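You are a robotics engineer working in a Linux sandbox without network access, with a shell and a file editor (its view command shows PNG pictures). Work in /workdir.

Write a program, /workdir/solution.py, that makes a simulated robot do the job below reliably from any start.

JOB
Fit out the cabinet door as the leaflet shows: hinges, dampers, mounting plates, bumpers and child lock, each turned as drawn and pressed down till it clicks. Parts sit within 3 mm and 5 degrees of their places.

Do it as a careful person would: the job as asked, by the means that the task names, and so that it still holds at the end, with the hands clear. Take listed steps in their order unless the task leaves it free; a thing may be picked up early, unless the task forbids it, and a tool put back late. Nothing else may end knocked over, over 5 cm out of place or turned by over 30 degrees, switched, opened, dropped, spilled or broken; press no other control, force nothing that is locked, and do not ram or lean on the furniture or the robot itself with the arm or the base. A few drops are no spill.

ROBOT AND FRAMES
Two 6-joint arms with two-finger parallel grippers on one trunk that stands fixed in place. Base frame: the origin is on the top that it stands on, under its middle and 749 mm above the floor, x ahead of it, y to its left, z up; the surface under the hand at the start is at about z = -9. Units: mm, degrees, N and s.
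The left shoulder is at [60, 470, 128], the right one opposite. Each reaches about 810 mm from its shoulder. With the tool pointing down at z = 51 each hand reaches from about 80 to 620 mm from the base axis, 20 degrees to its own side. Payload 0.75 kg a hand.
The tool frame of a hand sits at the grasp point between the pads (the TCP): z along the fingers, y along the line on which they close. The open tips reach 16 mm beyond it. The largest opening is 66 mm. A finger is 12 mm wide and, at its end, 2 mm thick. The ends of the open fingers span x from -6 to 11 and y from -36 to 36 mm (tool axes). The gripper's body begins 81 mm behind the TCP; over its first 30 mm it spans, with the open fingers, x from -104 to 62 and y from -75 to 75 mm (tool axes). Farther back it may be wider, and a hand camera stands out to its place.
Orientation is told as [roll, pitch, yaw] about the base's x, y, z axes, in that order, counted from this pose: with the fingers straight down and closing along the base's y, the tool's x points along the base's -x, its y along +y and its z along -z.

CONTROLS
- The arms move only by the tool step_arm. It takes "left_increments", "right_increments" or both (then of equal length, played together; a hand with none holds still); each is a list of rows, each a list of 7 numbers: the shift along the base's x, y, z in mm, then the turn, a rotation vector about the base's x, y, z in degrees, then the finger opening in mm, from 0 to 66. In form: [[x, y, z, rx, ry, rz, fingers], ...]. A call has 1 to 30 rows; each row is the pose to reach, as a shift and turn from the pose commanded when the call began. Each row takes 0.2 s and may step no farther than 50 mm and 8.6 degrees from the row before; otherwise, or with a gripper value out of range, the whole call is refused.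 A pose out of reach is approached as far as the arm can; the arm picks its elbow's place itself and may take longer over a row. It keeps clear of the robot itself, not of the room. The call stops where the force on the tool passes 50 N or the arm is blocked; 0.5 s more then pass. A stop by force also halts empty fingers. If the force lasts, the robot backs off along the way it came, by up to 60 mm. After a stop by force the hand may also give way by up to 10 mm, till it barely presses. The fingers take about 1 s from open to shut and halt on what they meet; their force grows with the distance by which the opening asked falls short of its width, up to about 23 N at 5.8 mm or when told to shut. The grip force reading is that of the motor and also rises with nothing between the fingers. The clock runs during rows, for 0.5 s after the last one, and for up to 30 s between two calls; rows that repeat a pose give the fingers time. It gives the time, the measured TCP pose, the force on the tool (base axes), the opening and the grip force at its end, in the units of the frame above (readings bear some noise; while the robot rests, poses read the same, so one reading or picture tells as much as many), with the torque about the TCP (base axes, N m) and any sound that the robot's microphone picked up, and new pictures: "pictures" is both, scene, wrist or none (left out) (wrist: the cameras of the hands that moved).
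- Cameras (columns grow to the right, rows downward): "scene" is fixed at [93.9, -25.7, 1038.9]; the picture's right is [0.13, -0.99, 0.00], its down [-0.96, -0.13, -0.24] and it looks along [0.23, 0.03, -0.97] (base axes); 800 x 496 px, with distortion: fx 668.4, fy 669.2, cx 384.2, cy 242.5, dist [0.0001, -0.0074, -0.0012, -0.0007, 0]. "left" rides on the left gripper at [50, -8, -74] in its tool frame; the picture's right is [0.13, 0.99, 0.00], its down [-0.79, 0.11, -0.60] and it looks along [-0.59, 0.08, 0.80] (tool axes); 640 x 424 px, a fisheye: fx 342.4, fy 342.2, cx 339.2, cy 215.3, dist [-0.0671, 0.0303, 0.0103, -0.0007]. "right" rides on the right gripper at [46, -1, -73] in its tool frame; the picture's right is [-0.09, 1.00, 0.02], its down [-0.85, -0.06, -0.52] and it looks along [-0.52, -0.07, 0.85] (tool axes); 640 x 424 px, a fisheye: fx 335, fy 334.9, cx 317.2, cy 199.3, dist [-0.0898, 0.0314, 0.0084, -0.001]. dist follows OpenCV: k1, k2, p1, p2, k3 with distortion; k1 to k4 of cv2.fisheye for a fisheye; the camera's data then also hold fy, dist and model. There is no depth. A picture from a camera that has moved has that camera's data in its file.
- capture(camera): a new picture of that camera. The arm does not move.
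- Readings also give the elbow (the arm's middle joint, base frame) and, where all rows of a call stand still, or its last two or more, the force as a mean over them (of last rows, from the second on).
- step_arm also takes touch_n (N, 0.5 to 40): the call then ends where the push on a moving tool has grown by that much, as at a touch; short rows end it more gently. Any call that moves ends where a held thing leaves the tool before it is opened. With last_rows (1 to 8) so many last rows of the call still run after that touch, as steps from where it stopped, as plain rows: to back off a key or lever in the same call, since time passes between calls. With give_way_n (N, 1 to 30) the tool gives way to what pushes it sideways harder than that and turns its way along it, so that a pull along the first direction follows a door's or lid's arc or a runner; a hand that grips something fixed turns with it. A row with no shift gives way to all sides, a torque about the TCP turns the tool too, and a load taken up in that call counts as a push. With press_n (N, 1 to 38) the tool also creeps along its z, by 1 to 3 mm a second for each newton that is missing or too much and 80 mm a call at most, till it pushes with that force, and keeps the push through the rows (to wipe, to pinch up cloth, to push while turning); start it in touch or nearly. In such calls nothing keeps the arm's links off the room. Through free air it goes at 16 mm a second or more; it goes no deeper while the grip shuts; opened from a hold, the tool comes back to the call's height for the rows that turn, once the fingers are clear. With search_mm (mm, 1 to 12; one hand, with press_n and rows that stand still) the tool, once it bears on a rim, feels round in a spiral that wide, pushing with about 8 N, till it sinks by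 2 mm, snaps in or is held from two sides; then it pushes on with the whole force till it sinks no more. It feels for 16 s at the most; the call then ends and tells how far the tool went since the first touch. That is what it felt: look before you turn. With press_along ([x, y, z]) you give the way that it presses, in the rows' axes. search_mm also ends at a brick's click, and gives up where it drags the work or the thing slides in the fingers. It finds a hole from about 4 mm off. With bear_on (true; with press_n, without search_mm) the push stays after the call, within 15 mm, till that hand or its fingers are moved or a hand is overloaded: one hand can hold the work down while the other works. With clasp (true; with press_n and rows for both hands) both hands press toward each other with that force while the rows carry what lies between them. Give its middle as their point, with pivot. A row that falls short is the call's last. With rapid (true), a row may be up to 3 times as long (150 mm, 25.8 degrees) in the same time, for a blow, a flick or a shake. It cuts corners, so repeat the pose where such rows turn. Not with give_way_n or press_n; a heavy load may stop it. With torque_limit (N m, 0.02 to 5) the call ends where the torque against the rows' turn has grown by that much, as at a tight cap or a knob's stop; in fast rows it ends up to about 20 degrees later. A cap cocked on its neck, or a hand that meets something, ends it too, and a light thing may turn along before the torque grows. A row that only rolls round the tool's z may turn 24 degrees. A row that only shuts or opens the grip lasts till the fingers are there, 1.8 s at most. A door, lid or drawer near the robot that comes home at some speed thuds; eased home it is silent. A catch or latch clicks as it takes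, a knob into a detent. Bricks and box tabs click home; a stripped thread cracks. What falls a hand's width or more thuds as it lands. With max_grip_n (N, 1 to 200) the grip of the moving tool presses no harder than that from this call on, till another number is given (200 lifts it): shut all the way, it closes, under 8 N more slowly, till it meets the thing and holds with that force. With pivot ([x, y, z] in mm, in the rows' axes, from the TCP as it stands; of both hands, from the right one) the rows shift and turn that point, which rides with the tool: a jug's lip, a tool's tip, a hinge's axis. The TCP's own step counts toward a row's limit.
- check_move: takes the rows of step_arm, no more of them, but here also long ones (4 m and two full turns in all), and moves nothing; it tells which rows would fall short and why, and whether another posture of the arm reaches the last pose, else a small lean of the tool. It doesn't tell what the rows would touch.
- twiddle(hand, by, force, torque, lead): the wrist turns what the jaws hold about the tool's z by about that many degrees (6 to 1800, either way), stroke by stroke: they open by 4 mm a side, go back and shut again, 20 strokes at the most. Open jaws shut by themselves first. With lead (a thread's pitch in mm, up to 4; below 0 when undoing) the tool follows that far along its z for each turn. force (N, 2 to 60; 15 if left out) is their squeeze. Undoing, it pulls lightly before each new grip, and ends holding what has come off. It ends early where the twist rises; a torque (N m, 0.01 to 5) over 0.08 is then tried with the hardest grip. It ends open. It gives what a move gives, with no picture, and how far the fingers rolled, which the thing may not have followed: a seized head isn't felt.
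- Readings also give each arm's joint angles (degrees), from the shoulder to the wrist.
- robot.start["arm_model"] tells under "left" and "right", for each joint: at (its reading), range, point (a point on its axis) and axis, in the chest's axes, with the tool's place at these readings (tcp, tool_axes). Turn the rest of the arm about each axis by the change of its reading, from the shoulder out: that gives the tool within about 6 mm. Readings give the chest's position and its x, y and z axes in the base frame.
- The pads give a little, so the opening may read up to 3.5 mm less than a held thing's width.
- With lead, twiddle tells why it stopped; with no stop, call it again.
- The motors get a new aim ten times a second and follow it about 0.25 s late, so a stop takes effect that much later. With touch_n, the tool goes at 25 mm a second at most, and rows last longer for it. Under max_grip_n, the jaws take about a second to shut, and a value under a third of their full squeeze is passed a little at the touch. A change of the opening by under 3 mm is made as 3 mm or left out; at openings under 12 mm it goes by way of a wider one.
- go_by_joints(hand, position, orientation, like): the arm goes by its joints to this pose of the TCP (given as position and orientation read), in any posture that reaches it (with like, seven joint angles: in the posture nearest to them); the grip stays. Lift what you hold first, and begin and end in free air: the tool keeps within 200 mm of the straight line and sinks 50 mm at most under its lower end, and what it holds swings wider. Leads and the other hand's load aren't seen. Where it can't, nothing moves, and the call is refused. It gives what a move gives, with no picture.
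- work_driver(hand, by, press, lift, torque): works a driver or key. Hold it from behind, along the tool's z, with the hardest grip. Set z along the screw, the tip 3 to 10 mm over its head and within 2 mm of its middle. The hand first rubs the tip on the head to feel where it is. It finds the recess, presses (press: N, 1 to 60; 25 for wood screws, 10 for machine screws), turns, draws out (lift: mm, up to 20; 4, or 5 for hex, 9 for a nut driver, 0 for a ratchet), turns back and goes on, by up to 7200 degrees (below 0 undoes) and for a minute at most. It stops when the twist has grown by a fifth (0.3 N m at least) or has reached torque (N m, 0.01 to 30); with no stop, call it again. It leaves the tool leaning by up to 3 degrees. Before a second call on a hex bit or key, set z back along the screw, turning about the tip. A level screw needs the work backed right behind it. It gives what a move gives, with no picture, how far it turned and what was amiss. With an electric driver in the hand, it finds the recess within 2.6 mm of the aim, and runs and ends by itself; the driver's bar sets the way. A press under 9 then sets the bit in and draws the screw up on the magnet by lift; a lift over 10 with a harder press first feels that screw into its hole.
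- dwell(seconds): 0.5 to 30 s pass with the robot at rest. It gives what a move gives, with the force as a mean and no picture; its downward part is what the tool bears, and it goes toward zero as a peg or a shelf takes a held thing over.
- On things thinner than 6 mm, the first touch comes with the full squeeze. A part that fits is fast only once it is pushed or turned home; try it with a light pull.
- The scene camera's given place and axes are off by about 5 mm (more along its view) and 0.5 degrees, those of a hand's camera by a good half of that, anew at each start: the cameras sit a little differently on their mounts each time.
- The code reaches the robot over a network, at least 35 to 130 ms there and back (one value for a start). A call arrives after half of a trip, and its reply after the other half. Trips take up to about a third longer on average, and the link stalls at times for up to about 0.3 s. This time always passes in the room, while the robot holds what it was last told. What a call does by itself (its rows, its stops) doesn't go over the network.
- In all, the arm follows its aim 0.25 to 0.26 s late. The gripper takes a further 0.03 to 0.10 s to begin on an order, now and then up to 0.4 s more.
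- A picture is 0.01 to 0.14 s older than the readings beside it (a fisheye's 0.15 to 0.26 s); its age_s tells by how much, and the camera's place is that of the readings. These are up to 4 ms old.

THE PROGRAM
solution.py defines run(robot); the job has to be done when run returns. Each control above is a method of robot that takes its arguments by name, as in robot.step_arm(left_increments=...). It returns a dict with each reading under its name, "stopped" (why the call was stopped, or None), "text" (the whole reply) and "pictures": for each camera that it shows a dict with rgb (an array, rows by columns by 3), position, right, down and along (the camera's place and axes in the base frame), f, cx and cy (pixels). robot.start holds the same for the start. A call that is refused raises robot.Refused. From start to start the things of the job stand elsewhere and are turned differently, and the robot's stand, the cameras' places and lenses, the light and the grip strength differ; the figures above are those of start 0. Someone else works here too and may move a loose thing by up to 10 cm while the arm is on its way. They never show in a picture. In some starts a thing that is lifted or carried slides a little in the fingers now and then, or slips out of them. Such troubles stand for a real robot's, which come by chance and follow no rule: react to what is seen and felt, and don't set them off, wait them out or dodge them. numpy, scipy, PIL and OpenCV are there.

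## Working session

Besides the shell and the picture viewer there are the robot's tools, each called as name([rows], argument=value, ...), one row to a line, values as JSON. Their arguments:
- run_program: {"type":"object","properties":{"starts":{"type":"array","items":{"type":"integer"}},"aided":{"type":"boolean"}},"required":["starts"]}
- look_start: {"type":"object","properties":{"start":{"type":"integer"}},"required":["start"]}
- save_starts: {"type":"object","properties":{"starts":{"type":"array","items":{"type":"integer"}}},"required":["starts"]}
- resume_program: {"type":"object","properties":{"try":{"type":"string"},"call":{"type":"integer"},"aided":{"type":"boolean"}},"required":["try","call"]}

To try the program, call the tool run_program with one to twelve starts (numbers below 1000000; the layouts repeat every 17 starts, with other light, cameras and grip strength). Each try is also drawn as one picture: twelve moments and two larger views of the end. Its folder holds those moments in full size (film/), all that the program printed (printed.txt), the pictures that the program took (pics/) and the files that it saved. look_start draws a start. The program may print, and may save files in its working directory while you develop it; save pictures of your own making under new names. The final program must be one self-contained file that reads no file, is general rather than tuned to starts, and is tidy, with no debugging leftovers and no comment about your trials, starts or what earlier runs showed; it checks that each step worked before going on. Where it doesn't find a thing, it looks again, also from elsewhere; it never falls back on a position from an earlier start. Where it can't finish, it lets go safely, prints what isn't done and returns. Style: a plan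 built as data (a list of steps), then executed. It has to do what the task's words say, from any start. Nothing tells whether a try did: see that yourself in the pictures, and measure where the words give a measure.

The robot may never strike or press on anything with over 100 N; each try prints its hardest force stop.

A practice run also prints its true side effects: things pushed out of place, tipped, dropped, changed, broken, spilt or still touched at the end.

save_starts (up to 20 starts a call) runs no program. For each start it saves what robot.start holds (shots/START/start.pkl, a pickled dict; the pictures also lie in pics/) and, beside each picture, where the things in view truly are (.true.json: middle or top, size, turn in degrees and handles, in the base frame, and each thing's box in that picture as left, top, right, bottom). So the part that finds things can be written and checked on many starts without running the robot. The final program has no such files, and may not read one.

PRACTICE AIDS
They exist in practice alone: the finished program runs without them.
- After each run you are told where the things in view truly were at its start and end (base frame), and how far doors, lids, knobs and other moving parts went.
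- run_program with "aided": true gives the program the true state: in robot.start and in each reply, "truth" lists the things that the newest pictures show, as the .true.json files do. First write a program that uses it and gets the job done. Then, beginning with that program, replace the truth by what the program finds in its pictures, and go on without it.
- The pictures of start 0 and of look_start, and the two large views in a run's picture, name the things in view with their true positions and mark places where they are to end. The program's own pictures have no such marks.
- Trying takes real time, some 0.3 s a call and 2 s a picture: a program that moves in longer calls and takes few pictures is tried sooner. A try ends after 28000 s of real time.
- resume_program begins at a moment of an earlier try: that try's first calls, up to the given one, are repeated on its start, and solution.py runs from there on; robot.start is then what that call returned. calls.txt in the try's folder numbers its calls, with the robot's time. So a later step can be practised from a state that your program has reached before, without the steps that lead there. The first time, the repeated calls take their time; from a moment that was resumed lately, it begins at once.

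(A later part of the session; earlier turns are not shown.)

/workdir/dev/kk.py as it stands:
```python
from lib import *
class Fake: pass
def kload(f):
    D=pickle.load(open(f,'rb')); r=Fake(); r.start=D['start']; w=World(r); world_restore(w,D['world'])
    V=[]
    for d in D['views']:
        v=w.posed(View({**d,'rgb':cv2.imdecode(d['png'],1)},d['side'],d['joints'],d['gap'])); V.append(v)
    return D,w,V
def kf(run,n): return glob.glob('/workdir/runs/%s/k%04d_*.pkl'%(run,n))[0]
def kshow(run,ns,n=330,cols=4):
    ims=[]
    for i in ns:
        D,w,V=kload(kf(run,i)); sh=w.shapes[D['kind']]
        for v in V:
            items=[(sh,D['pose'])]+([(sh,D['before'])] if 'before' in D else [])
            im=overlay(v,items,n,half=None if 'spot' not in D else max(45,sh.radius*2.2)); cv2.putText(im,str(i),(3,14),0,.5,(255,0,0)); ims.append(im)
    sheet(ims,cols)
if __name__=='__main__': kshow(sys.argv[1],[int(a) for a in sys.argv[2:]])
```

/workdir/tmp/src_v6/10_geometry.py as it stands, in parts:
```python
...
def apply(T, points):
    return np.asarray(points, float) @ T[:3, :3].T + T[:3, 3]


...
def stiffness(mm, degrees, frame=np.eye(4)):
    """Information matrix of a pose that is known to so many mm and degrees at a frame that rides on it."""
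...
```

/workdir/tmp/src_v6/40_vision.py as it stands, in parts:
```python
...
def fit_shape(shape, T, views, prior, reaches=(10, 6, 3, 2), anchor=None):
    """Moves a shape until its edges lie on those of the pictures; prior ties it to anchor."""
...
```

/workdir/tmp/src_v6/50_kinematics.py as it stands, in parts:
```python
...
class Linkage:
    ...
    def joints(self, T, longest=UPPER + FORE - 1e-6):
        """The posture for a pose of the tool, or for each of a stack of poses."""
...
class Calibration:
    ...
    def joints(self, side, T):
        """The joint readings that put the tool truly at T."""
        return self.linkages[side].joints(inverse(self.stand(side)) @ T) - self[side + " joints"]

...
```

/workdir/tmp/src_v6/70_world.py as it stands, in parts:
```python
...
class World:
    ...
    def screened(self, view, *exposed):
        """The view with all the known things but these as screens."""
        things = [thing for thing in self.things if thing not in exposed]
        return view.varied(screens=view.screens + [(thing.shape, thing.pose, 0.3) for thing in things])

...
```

run_program(starts=[342,344,345,347,349,351,353,355], aided=true)

```text
start 342: the program ran to its end; ended at 2580 s after 1730 calls; force stops 0; side effects: none; picture: runs/029_start342/film.png
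truly, at the start (base frame, mm): bored cabinet door middle [273.0, -39.0, 1.0], turned 86.0 degrees; cup hinge middle [378.0, 245.0, 43.0], turned -102.0 degrees; cup hinge middle [356.0, -301.0, 43.0], turned -91.0 degrees; hinge damper middle [255.0, 146.0, 1.0], turned 90.0 degrees; hinge damper middle [420.0, -266.0, 1.0], turned 91.0 degrees; mounting plate middle [315.0, 315.0, 41.0], turned -107.0 degrees; mounting plate middle [300.0, -338.0, 41.0], turned 91.0 degrees; door bumper middle [227.0, 225.0, 15.0], turned 117.0 degrees; door bumper middle [213.0, -247.0, 15.0], turned 149.0 degrees; child lock middle [211.0, -338.0, 30.0], turned -91.0 degrees; first hinge board middle [312.0, 259.0, 9.0], turned -102.0 degrees; second hinge board middle [288.0, -299.0, 9.0], turned -91.0 degrees; door leaflet middle [557.0, -181.0, 115.0], turned -96.0 degrees
truly, at the end (base frame, mm): bored cabinet door middle [273.0, -39.0, 1.0], turned 86.0 degrees; cup hinge middle [185.0, 59.0, 40.0], turned 86.0 degrees; cup hinge middle [171.0, -122.0, 40.0], turned 86.0 degrees; hinge damper middle [196.0, 59.0, 19.0], turned 86.0 degrees; hinge damper middle [182.0, -123.0, 20.0], turned 85.0 degrees; mounting plate middle [159.0, 61.0, 61.0], turned 86.0 degrees; mounting plate middle [145.0, -121.0, 61.0], turned 86.0 degrees; door bumper middle [382.0, 87.0, 12.0], turned 25.0 degrees; door bumper middle [362.0, -180.0, 12.0], turned 155.0 degrees; child lock middle [359.0, -45.0, 27.0], turned 85.0 degrees; second hinge board middle [288.0, -299.0, 9.0], turned -91.0 degrees; first hinge board middle [311.0, 259.0, 9.0], turned -102.0 degrees; door leaflet middle [558.0, -182.0, 115.0], turned -96.0 degrees
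fit the first hinge: the right arm stopped: TEST DROP
fit the first hinge: the hinge has slipped out of the right hand
fit the first mounting plate: the right arm stopped: TEST DROP
fit the first mounting plate: the plate has slipped out of the right hand
fit the first mounting plate: the plate has slid in the fingers
fit the first mounting plate: the plate has slid in the fingers
The door is fitted out.

start 344: the program ran to its end; ended at 3591 s after 2316 calls; force stops 0; side effects: none; picture: runs/029_start344/film.png
truly, at the start (base frame, mm): bored cabinet door middle [320.0, 14.0, 4.0], turned -88.0 degrees; cup hinge middle [337.0, 267.0, 44.0], turned -90.0 degrees; cup hinge middle [379.0, -280.0, 44.0], turned -90.0 degrees; hinge damper middle [369.0, 410.0, 2.0], turned 174.0 degrees; hinge damper middle [374.0, -159.0, 7.0], turned 150.0 degrees; mounting plate middle [283.0, 317.0, 42.0], turned 93.0 degrees; mounting plate middle [299.0, -339.0, 42.0], turned 73.0 degrees; door bumper middle [199.0, 220.0, 17.0], turned -66.0 degrees; door bumper middle [241.0, -232.0, 17.0], turned -24.0 degrees; child lock middle [313.0, -393.0, 6.0], turned 1.0 degrees; first hinge board middle [272.0, 268.0, 11.0], turned -90.0 degrees; second hinge board middle [314.0, -280.0, 11.0], turned -90.0 degrees
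truly, at the end (base frame, mm): bored cabinet door middle [320.0, 14.0, 4.0], turned -87.0 degrees; cup hinge middle [407.0, 105.0, 41.0], turned -87.0 degrees; cup hinge middle [415.0, -69.0, 41.0], turned -87.0 degrees; hinge damper middle [397.0, 105.0, 22.0], turned -87.0 degrees; hinge damper middle [405.0, -70.0, 22.0], turned -84.0 degrees; mounting plate middle [432.0, 106.0, 61.0], turned -88.0 degrees; mounting plate middle [439.0, -68.0, 61.0], turned -84.0 degrees; door bumper middle [219.0, 137.0, 15.0], turned 135.0 degrees; door bumper middle [231.0, -118.0, 15.0], turned 172.0 degrees; child lock middle [238.0, 10.0, 29.0], turned -87.0 degrees; second hinge board middle [314.0, -280.0, 11.0], turned -90.0 degrees; first hinge board middle [272.0, 267.0, 11.0], turned -90.0 degrees
fit the second hinge: the right arm stopped: TEST DROP
fit the second hinge: the hinge has slipped out of the right hand
fit the first damper: the left arm stopped: TEST DROP
fit the first damper: the damper has slipped out of the left hand
fit the first mounting plate: the left arm stopped: TEST DROP
fit the first mounting plate: the plate has slipped out of the left hand
fit the first mounting plate: the plate has slid in the fingers
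fit the second mounting plate: the right arm stopped: stopped in row 9 (right hand): the held thing left the tool; the commanded pose is now the measured one
fit the second mounting plate: the plate has slipped out of the right hand
fit the child lock: the right arm stopped: TEST DROP
fit the child lock: the lock has slipped out of the right hand
The door is fitted out.

start 345: the program ran to its end; ended at 6602 s after 3766 calls; force stops 0; side effects: none; picture: runs/029_start345/film.png
truly, at the start (base frame, mm): bored cabinet door middle [379.0, 40.0, 3.0], turned -90.0 degrees; cup hinge middle [466.0, 365.0, 47.0], turned -82.0 degrees; cup hinge middle [431.0, -237.0, 47.0], turned -94.0 degrees; hinge damper middle [420.0, 214.0, 4.0], turned 91.0 degrees; hinge damper middle [361.0, -138.0, 32.0], turned 35.0 degrees; mounting plate middle [401.0, 388.0, 46.0], turned 78.0 degrees; mounting plate middle [369.0, -273.0, 46.0], turned 82.0 degrees; door bumper middle [523.0, 430.0, 0.0], turned 81.0 degrees; door bumper middle [489.0, -308.0, 0.0], turned 132.0 degrees; child lock middle [227.0, -369.0, 6.0], turned -17.0 degrees; second hinge board middle [360.0, -234.0, 12.0], turned -92.0 degrees; door leaflet middle [627.0, -59.0, 115.0], turned -93.0 degrees; first hinge board middle [395.0, 354.0, 12.0], turned -82.0 degrees
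truly, at the end (base frame, mm): bored cabinet door middle [380.0, 40.0, 3.0], turned -90.0 degrees; cup hinge middle [480.0, 136.0, 44.0], turned -90.0 degrees; cup hinge middle [480.0, -57.0, 44.0], turned -90.0 degrees; hinge damper middle [469.0, 136.0, 23.0], turned -90.0 degrees; hinge damper middle [469.0, -57.0, 23.0], turned -90.0 degrees; mounting plate middle [507.0, 136.0, 68.0], turned -90.0 degrees; mounting plate middle [369.0, -273.0, 46.0], turned 82.0 degrees; door bumper middle [523.0, 430.0, 0.0], turned 81.0 degrees; door bumper middle [489.0, -308.0, 0.0], turned 132.0 degrees; child lock middle [227.0, -369.0, 6.0], turned -17.0 degrees; first hinge board middle [395.0, 355.0, 12.0], turned -82.0 degrees; second hinge board middle [359.0, -235.0, 12.0], turned -92.0 degrees
fit the first hinge: the left arm stopped: TEST DROP
fit the first hinge: the hinge has slipped out of the left hand
fit the second damper: the damper has slid in the fingers
fit the first mounting plate: the plate is not where it was
fit the first mounting plate: no plate is to be seen
fit the first mounting plate: no plate is to be seen
fit the first mounting plate: no plate is to be seen
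fit the first mounting plate: no plate is to be seen
fit the first mounting plate: no plate is to be seen
fit the first mounting plate: no plate is to be seen
fit the first mounting plate: no plate is to be seen
fit the first mounting plate: no plate is to be seen
fit the first mounting plate: no plate is to be seen
fit the first mounting plate: no plate is to be seen
fit the first mounting plate: no plate is to be seen
ABORT

start 347: the program ran to its end; ended at 4282 s after 2883 calls; force stops 0; side effects: none; picture: runs/029_start347/film.png
truly, at the start (base frame, mm): bored cabinet door middle [345.0, 52.0, 2.0], turned -85.0 degrees; cup hinge middle [255.0, 416.0, 15.0], turned -30.0 degrees; cup hinge middle [449.0, -217.0, 45.0], turned -83.0 degrees; hinge damper middle [403.0, 223.0, 18.0], turned 7.0 degrees; hinge damper middle [366.0, -174.0, 22.0], turned 174.0 degrees; mounting plate middle [277.0, 361.0, 44.0], turned 98.0 degrees; mounting plate middle [383.0, -245.0, 44.0], turned 106.0 degrees; door bumper middle [436.0, 313.0, -2.0], turned 31.0 degrees; door bumper middle [440.0, -108.0, -1.0], turned -130.0 degrees; child lock middle [304.0, -279.0, 32.0], turned -83.0 degrees; second hinge board middle [378.0, -226.0, 10.0], turned -83.0 degrees; door leaflet middle [616.0, 60.0, 115.0], turned -86.0 degrees; first hinge board middle [308.0, 315.0, 10.0], turned -83.0 degrees
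truly, at the end (base frame, mm): bored cabinet door middle [345.0, 52.0, 2.0], turned -85.0 degrees; cup hinge middle [437.0, 156.0, 42.0], turned -85.0 degrees; cup hinge middle [453.0, -35.0, 42.0], turned -85.0 degrees; hinge damper middle [425.0, 155.0, 21.0], turned -85.0 degrees; hinge damper middle [442.0, -36.0, 21.0], turned -82.0 degrees; mounting plate middle [464.0, 158.0, 64.0], turned -84.0 degrees; mounting plate middle [480.0, -33.0, 64.0], turned -85.0 degrees; door bumper middle [229.0, 183.0, 13.0], turned -7.0 degrees; door bumper middle [440.0, -108.0, -1.0], turned -130.0 degrees; child lock middle [280.0, -73.0, 58.0], turned -168.0 degrees; second hinge board middle [338.0, -138.0, 26.0], turned -168.0 degrees; door leaflet middle [616.0, 60.0, 115.0], turned -86.0 degrees; first hinge board middle [308.0, 315.0, 10.0], turned -83.0 degrees
fit the first hinge: the left arm stopped: TEST DROP
fit the first hinge: the hinge has slipped out of the left hand
fit the second hinge: the hinge has slid in the fingers
fit the second damper: the right arm stopped: TEST DROP
fit the second damper: the damper has slipped out of the right hand
fit the first mounting plate: the left arm stopped: TEST DROP
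fit the first mounting plate: the plate has slipped out of the left hand
fit the second bumper: the bumper has been moved
fit the second bumper: the bumper is not where it was
fit the second bumper: the bumper has been moved
fit the second bumper: the bumper has been moved
fit the second bumper: the bumper has slid in the fingers
fit the second bumper: the right arm stopped: stopped in row 22 (right hand): the held thing left the tool; the commanded pose is now the measured one
fit the second bumper: the bumper has slipped out of the right hand
fit the second bumper: the door has been moved
fit the second bumper: the door has been moved
fit the second bumper: the right board has been moved
fit the second bumper: the door has been moved
fit the second bumper: the right board has been moved
fit the second bumper: the right board has been moved
fit the second bumper: the door has been moved
fit the second bumper: the door has been moved
let go and take the hands clear: the door has been moved
let go and take the hands clear: the door has been moved
let go and take the hands clear: the right board has been moved
ABORT

start 349: the program ran to its end; ended at 2944 s after 1938 calls; force stops 0; side effects: none; picture: runs/029_start349/film.png
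truly, at the start (base frame, mm): bored cabinet door middle [334.0, 38.0, 2.0], turned -83.0 degrees; cup hinge middle [387.0, 347.0, 43.0], turned -75.0 degrees; cup hinge middle [420.0, -217.0, 43.0], turned -76.0 degrees; hinge damper middle [218.0, 421.0, 2.0], turned 66.0 degrees; hinge damper middle [463.0, -140.0, 2.0], turned -7.0 degrees; mounting plate middle [312.0, 387.0, 41.0], turned 100.0 degrees; mounting plate middle [358.0, -289.0, 41.0], turned 91.0 degrees; door bumper middle [225.0, 234.0, -2.0], turned -110.0 degrees; door bumper middle [232.0, -242.0, -2.0], turned 115.0 degrees; child lock middle [237.0, -325.0, 4.0], turned 89.0 degrees; door leaflet middle [629.0, -6.0, 123.0], turned -85.0 degrees; second hinge board middle [355.0, -233.0, 9.0], turned -76.0 degrees; first hinge board middle [322.0, 330.0, 9.0], turned -75.0 degrees
truly, at the end (base frame, mm): bored cabinet door middle [334.0, 37.0, 2.0], turned -83.0 degrees; cup hinge middle [417.0, 138.0, 40.0], turned -83.0 degrees; cup hinge middle [438.0, -42.0, 40.0], turned -83.0 degrees; hinge damper middle [406.0, 136.0, 20.0], turned -83.0 degrees; hinge damper middle [427.0, -43.0, 20.0], turned -84.0 degrees; mounting plate middle [442.0, 141.0, 61.0], turned -83.0 degrees; mounting plate middle [463.0, -39.0, 61.0], turned -84.0 degrees; door bumper middle [220.0, 157.0, 13.0], turned 20.0 degrees; door bumper middle [252.0, -107.0, 13.0], turned 67.0 degrees; child lock middle [249.0, 27.0, 27.0], turned -83.0 degrees; first hinge board middle [322.0, 329.0, 9.0], turned -75.0 degrees; second hinge board middle [355.0, -234.0, 9.0], turned -76.0 degrees
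fit the second hinge: the hinge has slid in the fingers
fit the second damper: the right arm stopped: TEST DROP
fit the second damper: the damper has slipped out of the right hand
fit the second damper: the damper has slid in the fingers
fit the second mounting plate: the right arm stopped: TEST DROP
fit the second mounting plate: the plate has slipped out of the right hand
fit the second bumper: the right arm stopped: TEST DROP
fit the second bumper: the bumper has slipped out of the right hand
fit the child lock: the right arm stopped: TEST DROP
fit the child lock: the lock has slipped out of the right hand
The door is fitted out.

start 351: the program ran to its end; ended at 3071 s after 2066 calls; force stops 0; side effects: none; picture: runs/029_start351/film.png
truly, at the start (base frame, mm): bored cabinet door middle [292.0, 25.0, 2.0], turned -92.0 degrees; cup hinge middle [379.0, 305.0, 44.0], turned -97.0 degrees; cup hinge middle [349.0, -267.0, 44.0], turned -107.0 degrees; hinge damper middle [309.0, 445.0, 2.0], turned 18.0 degrees; hinge damper middle [161.0, -212.0, 2.0], turned -109.0 degrees; mounting plate middle [326.0, 337.0, 42.0], turned 93.0 degrees; mounting plate middle [279.0, -258.0, 42.0], turned 85.0 degrees; door bumper middle [229.0, 272.0, 16.0], turned 110.0 degrees; door bumper middle [229.0, -338.0, -2.0], turned -55.0 degrees; child lock middle [198.0, -264.0, 31.0], turned -107.0 degrees; first hinge board middle [311.0, 313.0, 10.0], turned -97.0 degrees; second hinge board middle [283.0, -247.0, 10.0], turned -107.0 degrees
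truly, at the end (base frame, mm): bored cabinet door middle [292.0, 24.0, 2.0], turned -92.0 degrees; cup hinge middle [392.0, 112.0, 41.0], turned -92.0 degrees; cup hinge middle [385.0, -71.0, 41.0], turned -92.0 degrees; hinge damper middle [381.0, 113.0, 20.0], turned -93.0 degrees; hinge damper middle [374.0, -71.0, 20.0], turned -92.0 degrees; mounting plate middle [417.0, 112.0, 62.0], turned -91.0 degrees; mounting plate middle [410.0, -72.0, 62.0], turned -93.0 degrees; door bumper middle [197.0, 163.0, 13.0], turned 89.0 degrees; door bumper middle [187.0, -107.0, 13.0], turned 72.0 degrees; child lock middle [205.0, 27.0, 28.0], turned -92.0 degrees; first hinge board middle [310.0, 314.0, 10.0], turned -97.0 degrees; second hinge board middle [283.0, -247.0, 10.0], turned -107.0 degrees
fit the first hinge: the left arm stopped: TEST DROP
fit the first hinge: the hinge has slipped out of the left hand
fit the first damper: the left arm stopped: TEST DROP
fit the first damper: the damper has slipped out of the left hand
fit the first damper: the damper has slid in the fingers
fit the second damper: the damper has slid in the fingers
fit the second damper: the damper is not where it was
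fit the first mounting plate: the left arm stopped: TEST DROP
fit the first mounting plate: the plate has slipped out of the left hand
fit the first bumper: the left arm stopped: TEST DROP
fit the first bumper: the bumper has slipped out of the left hand
The door is fitted out.

start 353: the program ran to its end; ended at 3511 s after 2453 calls; force stops 0; side effects: none; picture: runs/029_start353/film.png
truly, at the start (base frame, mm): bored cabinet door middle [399.0, 99.0, 9.0], turned -80.0 degrees; cup hinge middle [406.0, 367.0, 52.0], turned -91.0 degrees; cup hinge middle [479.0, -162.0, 52.0], turned -77.0 degrees; hinge damper middle [312.0, 256.0, 9.0], turned 107.0 degrees; hinge damper middle [445.0, -293.0, 9.0], turned 91.0 degrees; mounting plate middle [349.0, 392.0, 50.0], turned 81.0 degrees; mounting plate middle [425.0, -199.0, 50.0], turned 103.0 degrees; door bumper middle [209.0, 351.0, 5.0], turned -1.0 degrees; door bumper middle [309.0, -298.0, 5.0], turned -54.0 degrees; child lock middle [266.0, -185.0, 12.0], turned 103.0 degrees; second hinge board middle [411.0, -175.0, 17.0], turned -79.0 degrees; door leaflet middle [638.0, 135.0, 123.0], turned -85.0 degrees; first hinge board middle [337.0, 368.0, 17.0], turned -91.0 degrees
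truly, at the end (base frame, mm): bored cabinet door middle [401.0, 99.0, 9.0], turned -79.0 degrees; cup hinge middle [478.0, 210.0, 49.0], turned -79.0 degrees; cup hinge middle [515.0, 27.0, 49.0], turned -78.0 degrees; hinge damper middle [467.0, 208.0, 28.0], turned -78.0 degrees; hinge damper middle [504.0, 25.0, 28.0], turned -79.0 degrees; mounting plate middle [503.0, 215.0, 70.0], turned -77.0 degrees; mounting plate middle [541.0, 32.0, 70.0], turned -78.0 degrees; door bumper middle [274.0, 213.0, 21.0], turned -119.0 degrees; door bumper middle [328.0, -55.0, 21.0], turned -65.0 degrees; child lock middle [315.0, 82.0, 36.0], turned -79.0 degrees; first hinge board middle [337.0, 368.0, 17.0], turned -91.0 degrees; second hinge board middle [411.0, -175.0, 17.0], turned -79.0 degrees
fit the first hinge: the hinge has slid in the fingers
fit the second hinge: the right arm stopped: stopped in row 5 (right hand): the held thing left the tool; the commanded pose is now the measured one
fit the second hinge: the hinge has slipped out of the right hand
fit the first damper: the left arm stopped: TEST DROP
fit the first damper: the damper has slipped out of the left hand
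fit the second damper: the damper has slid in the fingers
fit the second damper: the left arm stopped: it does not get where it should
fit the first mounting plate: the left arm stopped: TEST DROP
fit the first mounting plate: the plate has slipped out of the left hand
fit the second mounting plate: the right arm stopped: stopped in row 16 (right hand): the held thing left the tool; the commanded pose is now the measured one
fit the second mounting plate: the plate has slipped out of the right hand
fit the second mounting plate: the left arm stopped: it does not get where it should
fit the second mounting plate: the plate has slid in the fingers
fit the second mounting plate: the right arm stopped: stopped in row 1 (right hand): the held thing left the tool; the commanded pose is now the measured one
fit the second mounting plate: the plate has slipped out of the right hand
fit the second mounting plate: the plate has slid in the fingers
fit the first bumper: the left arm stopped: TEST DROP
fit the first bumper: the bumper has slipped out of the left hand
fit the child lock: the right arm stopped: TEST DROP
fit the child lock: the lock has slipped out of the right hand
The door is fitted out.

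start 355: the simulator could not run this start; take another
```

```bash
cd /workdir; rm tmp/DROP; ./lg 029_start345 '1,$' 200 | sed -n '/first mounting/,$p' | head -32; echo; ./lg 029_start347 '1,$' 190 | sed -n '/second bumper/,$p' | head -50
```

```text
1297 862 ===== fit the first mounting plate 
1323 876 examine [409 385 47.] plate 4 2 0.49/59/87 up [0 0 1.] off [-0.3 0.1 0.7 -0.3 0.1 -0.1] 
1323 876 plan L8 (415,384)up+0+0+1 t20^ o7 c0.2 > SEAT t19^ o7 c0.3 
1343 884 pick 0.63/22 [0.2 0 0 0.2 0 -0.3] 
1350 891 at [-0.5 0.3 -0.1 0.1 0.1 0 ] [0.9 -1.3 4 ] 
1351 892 shut [-0.9 -0.2 1.3 0.1 0 0.2] [2.6 -2 5.7] gap 7.4/7.9 
1354 895 load 0.58/14 gap 7.4 {still 0.58/14}
1354 895 release L8 > SEAT t19^ o7 c0.3 
1366 899 load 0.62/18 [-1 -0.2 -0.7 1.8 -2.4 0.8] gap 7.4 
1373 906 gauge [-0.5 -1.6 1.9] sight -0.99 [7.9 -3 12 ] 
1380 914 tap [0 0.] [1.1 1 -3.7] [-0.1 0.1 0.3] [0.8 -2.3 2.2] 
1389 923 down [-0.2 1.1 2.1] [3.1 -2.4 2.6] clicks 0 {0:39.6(-0.7,0.5) 0:35.3(-0.7,0.3) 0:30.6(-1.0,0.2) 0:25.8(-0.4,0.8) 0:20.1(-0.8,0.2) 0:15.9(-0.7,1.1) 0:11.8(-0.7,0.8) 0:7.6(-0.9,-0.2) 0:2.1(-0.6
1412 939 examine [512 132 69.] plate 4 2 0.39/11/28 up [0 0 1.] off [-1.1 0.6 0.3 1 2.5 -0.8] 
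1412 939 TROUBLE the plate is not where it was 
1581 1054 examine [350 -264 25.] plate 4 2 0.00/0/0 up [0 0 1.] 
1607 1067 examine [250 -122 -1.] plate 4 2 0.00/0/0 up [0 0 1.] 
1641 1081 examine [460 344 25.] plate 4 2 0.00/0/0 up [0 0 1.] 
1669 1095 examine [536 126 -1.] plate 4 2 0.38/3/7 up [-0.9 0 0.5] 
1700 1109 examine [226 -312 -1.] plate 4 2 0.00/0/0 up [0 0 1.] 
1739 1124 examine [404 297 25.] plate 4 2 0.00/0/0 up [0 0 1.] 
1763 1136 examine [472 360 25.] plate 4 2 0.00/0/0 up [0 0 1.] 
1803 1153 examine [356 -184 25.] plate 4 2 0.00/0/0 up [0 0 1.] 
1803 1153 lacking ['plate'] 
1976 1272 examine [428 -242 25.] plate 4 2 0.00/0/0 up [0 0 1.] 
2011 1286 examine [184 394 -1.] plate 4 2 0.00/0/0 up [0 0 1.] 
2046 1302 examine [416 -56 17.] plate 4 2 0.00/0/0 up [0 0 1.] 
2080 1315 examine [486 468 -1.] plate 4 2 0.00/0/0 up [0 0 1.] 
2106 1327 examine [468 200 -1.] plate 4 2 0.00/0/0 up [0 0 1.] 
2132 1339 examine [504 258 -1.] plate 4 2 0.00/0/0 up [0 0 1.] 
2159 1351 examine [274 210 -1.] plate 4 2 0.00/0/0 up [0 0 1.] 
2189 1365 examine [186 558 -1.] plate 4 2 0.00/0/0 up [0 0 1.] 
2189 1365 lacking ['plate'] 

2042 1401 ===== fit the second bumper 
2064 1414 examine [378 -274 26.] bumper 4 2 0.46/7/8 up [0.1 0.9 0.4] off [0.1 1.4 -0.2 -24.9 0.4 6.6] 
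2064 1414 plan R15 (376,-273)up+0+1+0 t35v o7 c1.0 > SEAT t29^ o7 c0.5 
2085 1422 pick 0.19/-4 [-0.4 -0.3 0 0 0 0.2] 
2085 1422 TROUBLE the bumper has been moved 
2102 1434 examine [377 -273 28.] bumper 4 2 0.41/2/3 up [-0.1 0.8 0.6] off [-1.4 -3.6 -3 -14.6 6.8 -8.6] 
2102 1434 TROUBLE the bumper is not where it was 
2247 1539 examine [376 -260 22.] bumper 4 2 0.41/3/6 up [0 1 -0.2] 
2247 1539 lacking [] 
2265 1552 examine [380 -273 29.] bumper 4 2 0.46/6/8 up [0 1 0.1] off [0.2 -1.9 0.1 -18.4 -4.3 1.1] 
2265 1552 plan R15 (379,-273)up+0+1+0 t51v o7 c2.7 > SEAT t30^ o7 c0.5 
2285 1560 pick 0.14/-6 [0.6 0.4 0 0 0 0.1] 
2285 1560 TROUBLE the bumper has been moved 
2305 1573 examine [380 -273 28.] bumper 4 2 0.43/5/7 up [0 1 -0.] off [-0.3 0.8 -0.9 8.7 0.4 -1.3] 
2305 1573 plan R15 (380,-274)up+0+1+0 t50v o7 c2.9 > SEAT t40^ o7 c1.0 
2323 1580 pick 0.14/-5 [0.7 0.1 0 0 0 0 ] 
2323 1580 TROUBLE the bumper has been moved 
2343 1593 examine [380 -274 28.] bumper 4 2 0.47/7/9 up [0 1 -0.1] off [0.1 -0.3 0.4 2.9 -0.1 -0.9] 
2343 1593 plan R15 (379,-274)up+0-1+0 t43^ o7 c1.5 > SEAT t50v o7 c3.7 
2357 1600 pick 0.41/2 [0.4 0.1 0 -0.2 0 0.3] 
2365 1607 at [-0.1 0.6 -0.5 0.1 -0.1 0.2] [0.6 2.2 2 ] 
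2367 1608 shut [0.2 1.5 0.2 -0.3 0 0.2] [-2.6 -0.6 3.1] gap 18.1/14.7 
2370 1611 load 0.52/7 [1.5 -1.9 -2.6 -0.7 -9.1 -0.7] gap 17.9 {still 0.17/-8}
2370 1611 TROUBLE the bumper has slid in the fingers 
2371 1613 load 0.47/4 gap 17.9 {still 0.47/4}
2371 1613 release R~19 > (348,48)up+0-1+0 t30^ o7 c0.5 | R15 t50v o7 c2.3 > SEAT t40^ o7 c1.0 
2379 1614 TROUBLE the right arm stopped: stopped in row 22 (right hand): the held thing left the tool; the commanded pose is now the measured one 
2385 1620 TROUBLE the bumper has slipped out of the right hand 
2554 1736 TROUBLE the door has been moved 
2727 1852 TROUBLE the door has been moved 
2884 1956 TROUBLE the right board has been moved 
3054 2072 TROUBLE the door has been moved 
3227 2189 TROUBLE the right board has been moved 
3385 2293 TROUBLE the right board has been moved 
3555 2408 TROUBLE the door has been moved 
3728 2525 TROUBLE the door has been moved 
3728 2525 ===== let go and take the hands clear 
3896 2633 examine [300 370 22.] bumper 4 4 0.32/0/1 up [-0.1 0.7 0.7] 
3938 2649 TROUBLE the door has been moved 
4107 2764 TROUBLE the door has been moved 
4282 2883 TROUBLE the right board has been moved 
```

```bash
cd /workdir/dev && export OMP_NUM_THREADS=1 OPENBLAS_NUM_THREADS=1 && cat k2.py; ../lg 029_start347 '1,12' 130; python3 k2.py 029_start345:939 029_start347:1414 029_start347:1593
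```

```text
from kk import *
def multi(L,n=300,cols=4):
    ims=[]
    for run,i in L:
        D,w,V=kload(kf(run,i)); sh=w.shapes[D['kind']]
        for v in V:
            im=overlay(v,[(sh,D['pose'])],n,half=max(45,sh.radius*2.2)); cv2.putText(im,run[-3:]+' '+str(i),(3,14),0,.5,(255,0,0)); ims.append(im)
    sheet(ims,cols)
if __name__=='__main__': multi([(a.split(':')[0],int(a.split(':')[1])) for a in sys.argv[1:]])
 0 0 ===== find the door and its parts 
 92 56 verify 0.93 0.87 0.89 0.90 0.85 0.92 0.90 0.92 
 92 56 verify 0.88 0.88 0.91 0.85 0.86 0.88 0.90 0.90 
 214 158 bearings scale 1.065 [347 49 3.] 3 66 
 269 173 examine [442 310 -4.] bumper 4 1 0.56/23/29 up [-0.1 1 0 ] 
 302 189 examine [374 -260 22.] bumper 4 2 0.43/4/6 up [0 1 0.] 
 302 189 lacking [] 
 302 189 ===== fit the first hinge 
 331 204 examine [260 413 15.] hinge 4 1 0.63/248/292 up [0 1 0.1] off [-0.1 0.2 -0.3 -0.1 -0.2 -0.2] 
 331 204 plan L19 (274,438)up+0+1+0 t55v o2 c4.6 > (347,46)up+0+0+1 t30^ o7 c0.4 | L19 t9^ o7 c0.2 > SEAT t9^ o7 c0.2 
 351 211 pick 0.58/19 [0 0.8 0 -0.5 0.3 0.1] 
 358 218 at [-0.2 -0.2 -1.4 0 0.1 -0.2] [-1.3 -1.5 3.2] 
```

View /workdir/tmp/m.png

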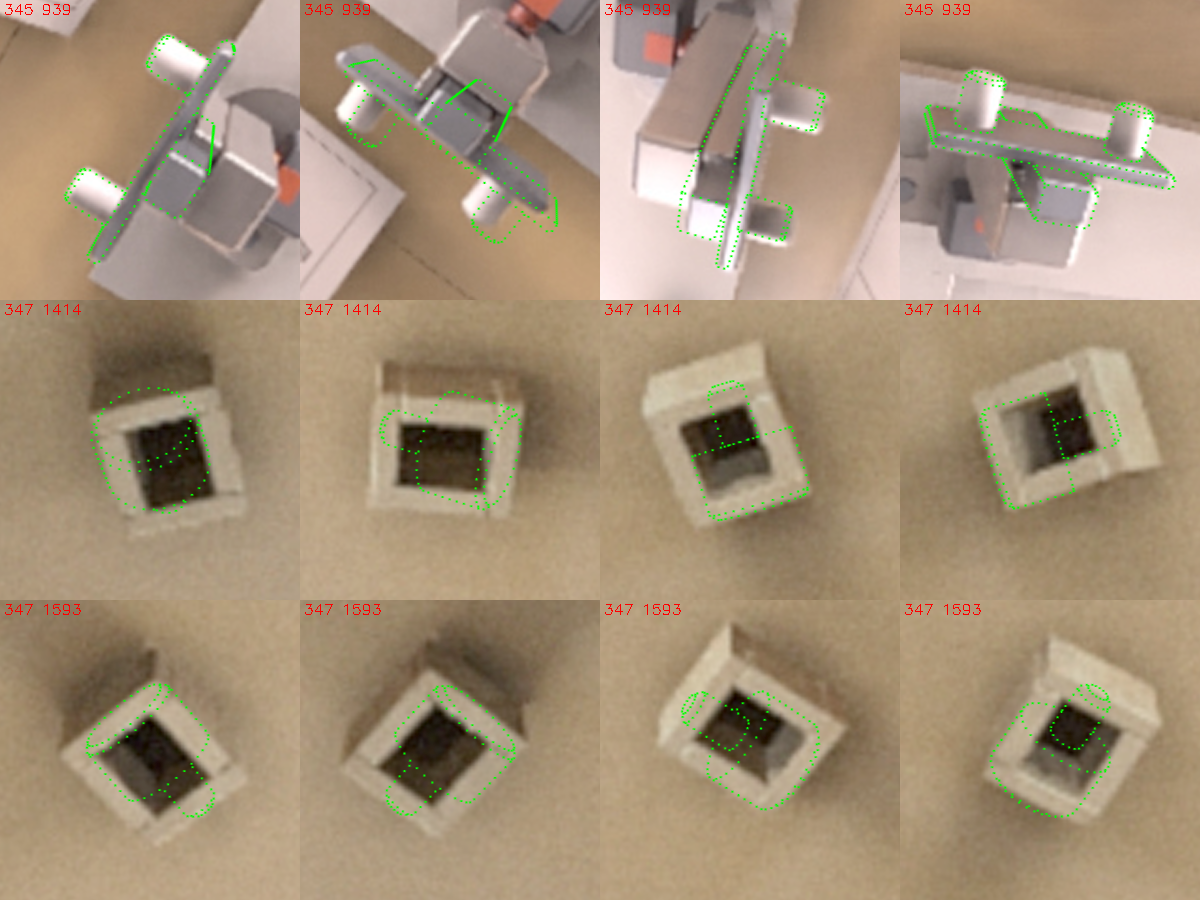

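```bash
cd /workdir/dev && export OMP_NUM_THREADS=1 OPENBLAS_NUM_THREADS=1 && ../lg 029_start345 '1,$' 130 | grep "verify\|bearings\|examine" | head -22; cat > v1.py <<'EOF'
from kk import *
for a in sys.argv[1:]:
    run,n=a.split(':'); D,w,V=kload(kf(run,int(n))); c=w.calibration
    print(a,{k:c[k] for k in c.blocks if k.startswith(V[0].side+' ') and 'board' not in k})
    for v in V:
        out=[]
        for t in [w.door]+[p for p in w.parts if np.linalg.norm(p.centre-D['spot'])<60 and p.kind=='hinge']:
            f=fit_shape(t.shape,t.pose,[w.screened(v,t)],stiffness((3,3,.1),.1),(12,8,5,3,2)); out.append('%s %.2f/%d %s'%(t.kind,f.score,f.merit,(f.pose-t.pose)[:3,3]))
        sh=w.shapes[D['kind']]; f=fit_shape(sh,D['pose'],[w.screened(v)],stiffness((3,3,.1),1),(12,8,5,3,2)); out.append('%s %.2f/%d %s'%(D['kind'],f.score,f.merit,apply(f.pose,sh.centre)-apply(D['pose'],sh.centre)))
        print(v.joints.round(),' | '.join(out))
EOF
python3 v1.py 029_start345:939 029_start345:876
```

```text
 96 59 verify 0.89 0.88 0.87 0.89 0.79 0.86 0.90 0.84 
 96 59 verify 0.87 0.92 0.93 0.91 0.87 0.91 0.92 0.88 
 218 160 bearings scale 1.072 [382 36 6.] 3 65 
 275 175 examine [488 -308 -1.] bumper 4 1 0.63/31/36 up [0 1 -0.] 
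 300 188 examine [530 426 -1.] bumper 4 1 0.61/31/39 up [-0.1 1 0 ] 
 333 205 examine [474 361 49.] hinge 4 1 0.58/117/159 up [0 0 1.] off [0 0 0.4 0.1 0.4 1.1] 
 523 342 examine [567 251 14.] hinge 4 1 0.60/191/219 up [0.7 -0.7 0 ] off [0.3 -2.7 -1.3 0 0.3 0.4] 
 596 390 examine [385 33 35.] hinge 4 1 0.56/161/228 up [0 -1 0.2] off [-0.5 -0.2 -0.3 0.5 -0.7 -1.2] 
 679 450 examine [484 132 48.] hinge 4 1 0.59/123/161 up [0 0 1.] off [-0.3 -0.5 -0.3 0.8 0.2 0.1] 
 746 485 examine [431 -241 49.] hinge 4 1 0.60/132/169 up [0 0 1.] off [0 0.4 0 0.1 -0.1 -0.3] 
 828 543 examine [482 -62 47.] hinge 4 1 0.63/149/186 up [0 0 1.] off [0 0 -0.4 0 0.1 0.4] 
 893 576 examine [426 210 4.] damper 4 1 0.53/45/66 up [-0.1 1 0 ] off [-0.1 1.8 -0.2 1.6 -1.2 -5.9] 
 972 626 examine [384 35 20.] damper 4 1 0.57/62/84 up [0 1 0.] off [-0.7 2.1 -0.7 -1.3 -0.2 1.1] 
1045 676 examine [383 34 25.] damper 4 1 0.56/56/73 up [0 0 1.] off [0.2 0.6 0.7 1 0.3 -0.5] 
1121 735 examine [473 132 25.] damper 4 1 0.51/27/37 up [0 0 1.] off [-0.5 0.2 0.7 0.5 0.1 0.6] 
1170 767 examine [361 -142 34.] damper 4 1 0.62/74/86 up [0 0 1.] off [0.2 -0.3 -0.4 -0.8 0.3 -0.5] 
1270 843 examine [470 -62 25.] damper 4 1 0.53/28/37 up [0 -0.1 1 ] off [0 -1.4 0.3 -4.3 0.5 0.1] 
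1323 876 examine [409 385 47.] plate 4 2 0.49/59/87 up [0 0 1.] off [-0.3 0.1 0.7 -0.3 0.1 -0.1] 
1412 939 examine [512 132 69.] plate 4 2 0.39/11/28 up [0 0 1.] off [-1.1 0.6 0.3 1 2.5 -0.8] 
1581 1054 examine [350 -264 25.] plate 4 2 0.00/0/0 up [0 0 1.] 
1607 1067 examine [250 -122 -1.] plate 4 2 0.00/0/0 up [0 0 1.] 
1641 1081 examine [460 344 25.] plate 4 2 0.00/0/0 up [0 0 1.] 
029_start345:939 {'left joints': array([ 2.12,  0.3 , -1.23, -3.69, -1.49,  0.95]), 'left stand': array([-1.61,  0.23, -1.04,  0.  ,  0.  ]), 'left mount': array([-0.26,  0.08, -0.17,  0.  ,  0.  , -0.  ])}
[ 36.  31.  63.   4.  73. 155.] door 0.80/115 [-0.12  0.19  0.02] | hinge 0.52/14 [-0.32  0.75  0.01] | plate 0.56/17 [-0.15 -0.15 -0.18]
[ 29.  49.  31.  19. 104.  66.] door 0.93/75 [-1.41 -3.6   0.06] | hinge 0.56/18 [-1.73 -3.14 -0.03] | plate 0.58/18 [-2.02 -3.78 -0.43]
[ 26.  48.  33.  19. 103. -51.] door 0.79/112 [ 1.47 -2.13  0.19] | hinge 0.45/9 [ 0.94 -1.16  0.  ] | plate 0.58/18 [ 0.15 -0.6  -0.56]
[  33.   31.   63.    4.   73. -132.] door 0.83/138 [ 0.06  0.14 -0.01] | hinge 0.34/0 [-0.33  0.19  0.03] | plate 0.48/13 [ 0.36 -0.13 -0.01]
029_start345:876 {'left joints': array([ 2.12,  0.3 , -1.23, -3.69, -1.49,  0.95]), 'left stand': array([-1.61,  0.23, -1.04,  0.  ,  0.  ]), 'left mount': array([-0.26,  0.08, -0.17,  0.  ,  0.  , -0.  ])}
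[ 15. -20. 142.  -1.  25. 136.] door 0.87/5 [ 0.01  0.3  -0.  ] | plate 0.52/18 [-0.45  0.17 -0.03]
[ 13.   1. 111.   4.  70.  45.] door 0.88/20 [-0.1 -0.1 -0. ] | plate 0.54/20 [-0.24 -0.29  0.03]
[  9.   1. 110.   4.  71. -48.] door 0.73/24 [ 0.16 -0.34  0.  ] | plate 0.55/21 [ 0.53 -0.03  0.05]
[   8.  -20.  142.    8.   26. -137.] door 0.76/22 [ 0.04 -0.15 -0.  ] | plate 0.57/23 [-0.03 -0.1   0.05]
```

```bash
cd /workdir && ls && wc -l src/*
```

```text
build.sh
dev
exp
lg
pics
runs
shots
solution.py
src
st
start0
tmp
    87 src/10_geometry.py
   175 src/20_solids.py
   148 src/30_models.py
   159 src/40_vision.py
   161 src/50_kinematics.py
   161 src/60_arm.py
   207 src/70_world.py
   126 src/72_calibrate.py
   118 src/74_survey.py
   263 src/76_parts.py
   307 src/80_planner.py
   241 src/84_handling.py
   175 src/90_job.py
  2328 total
```

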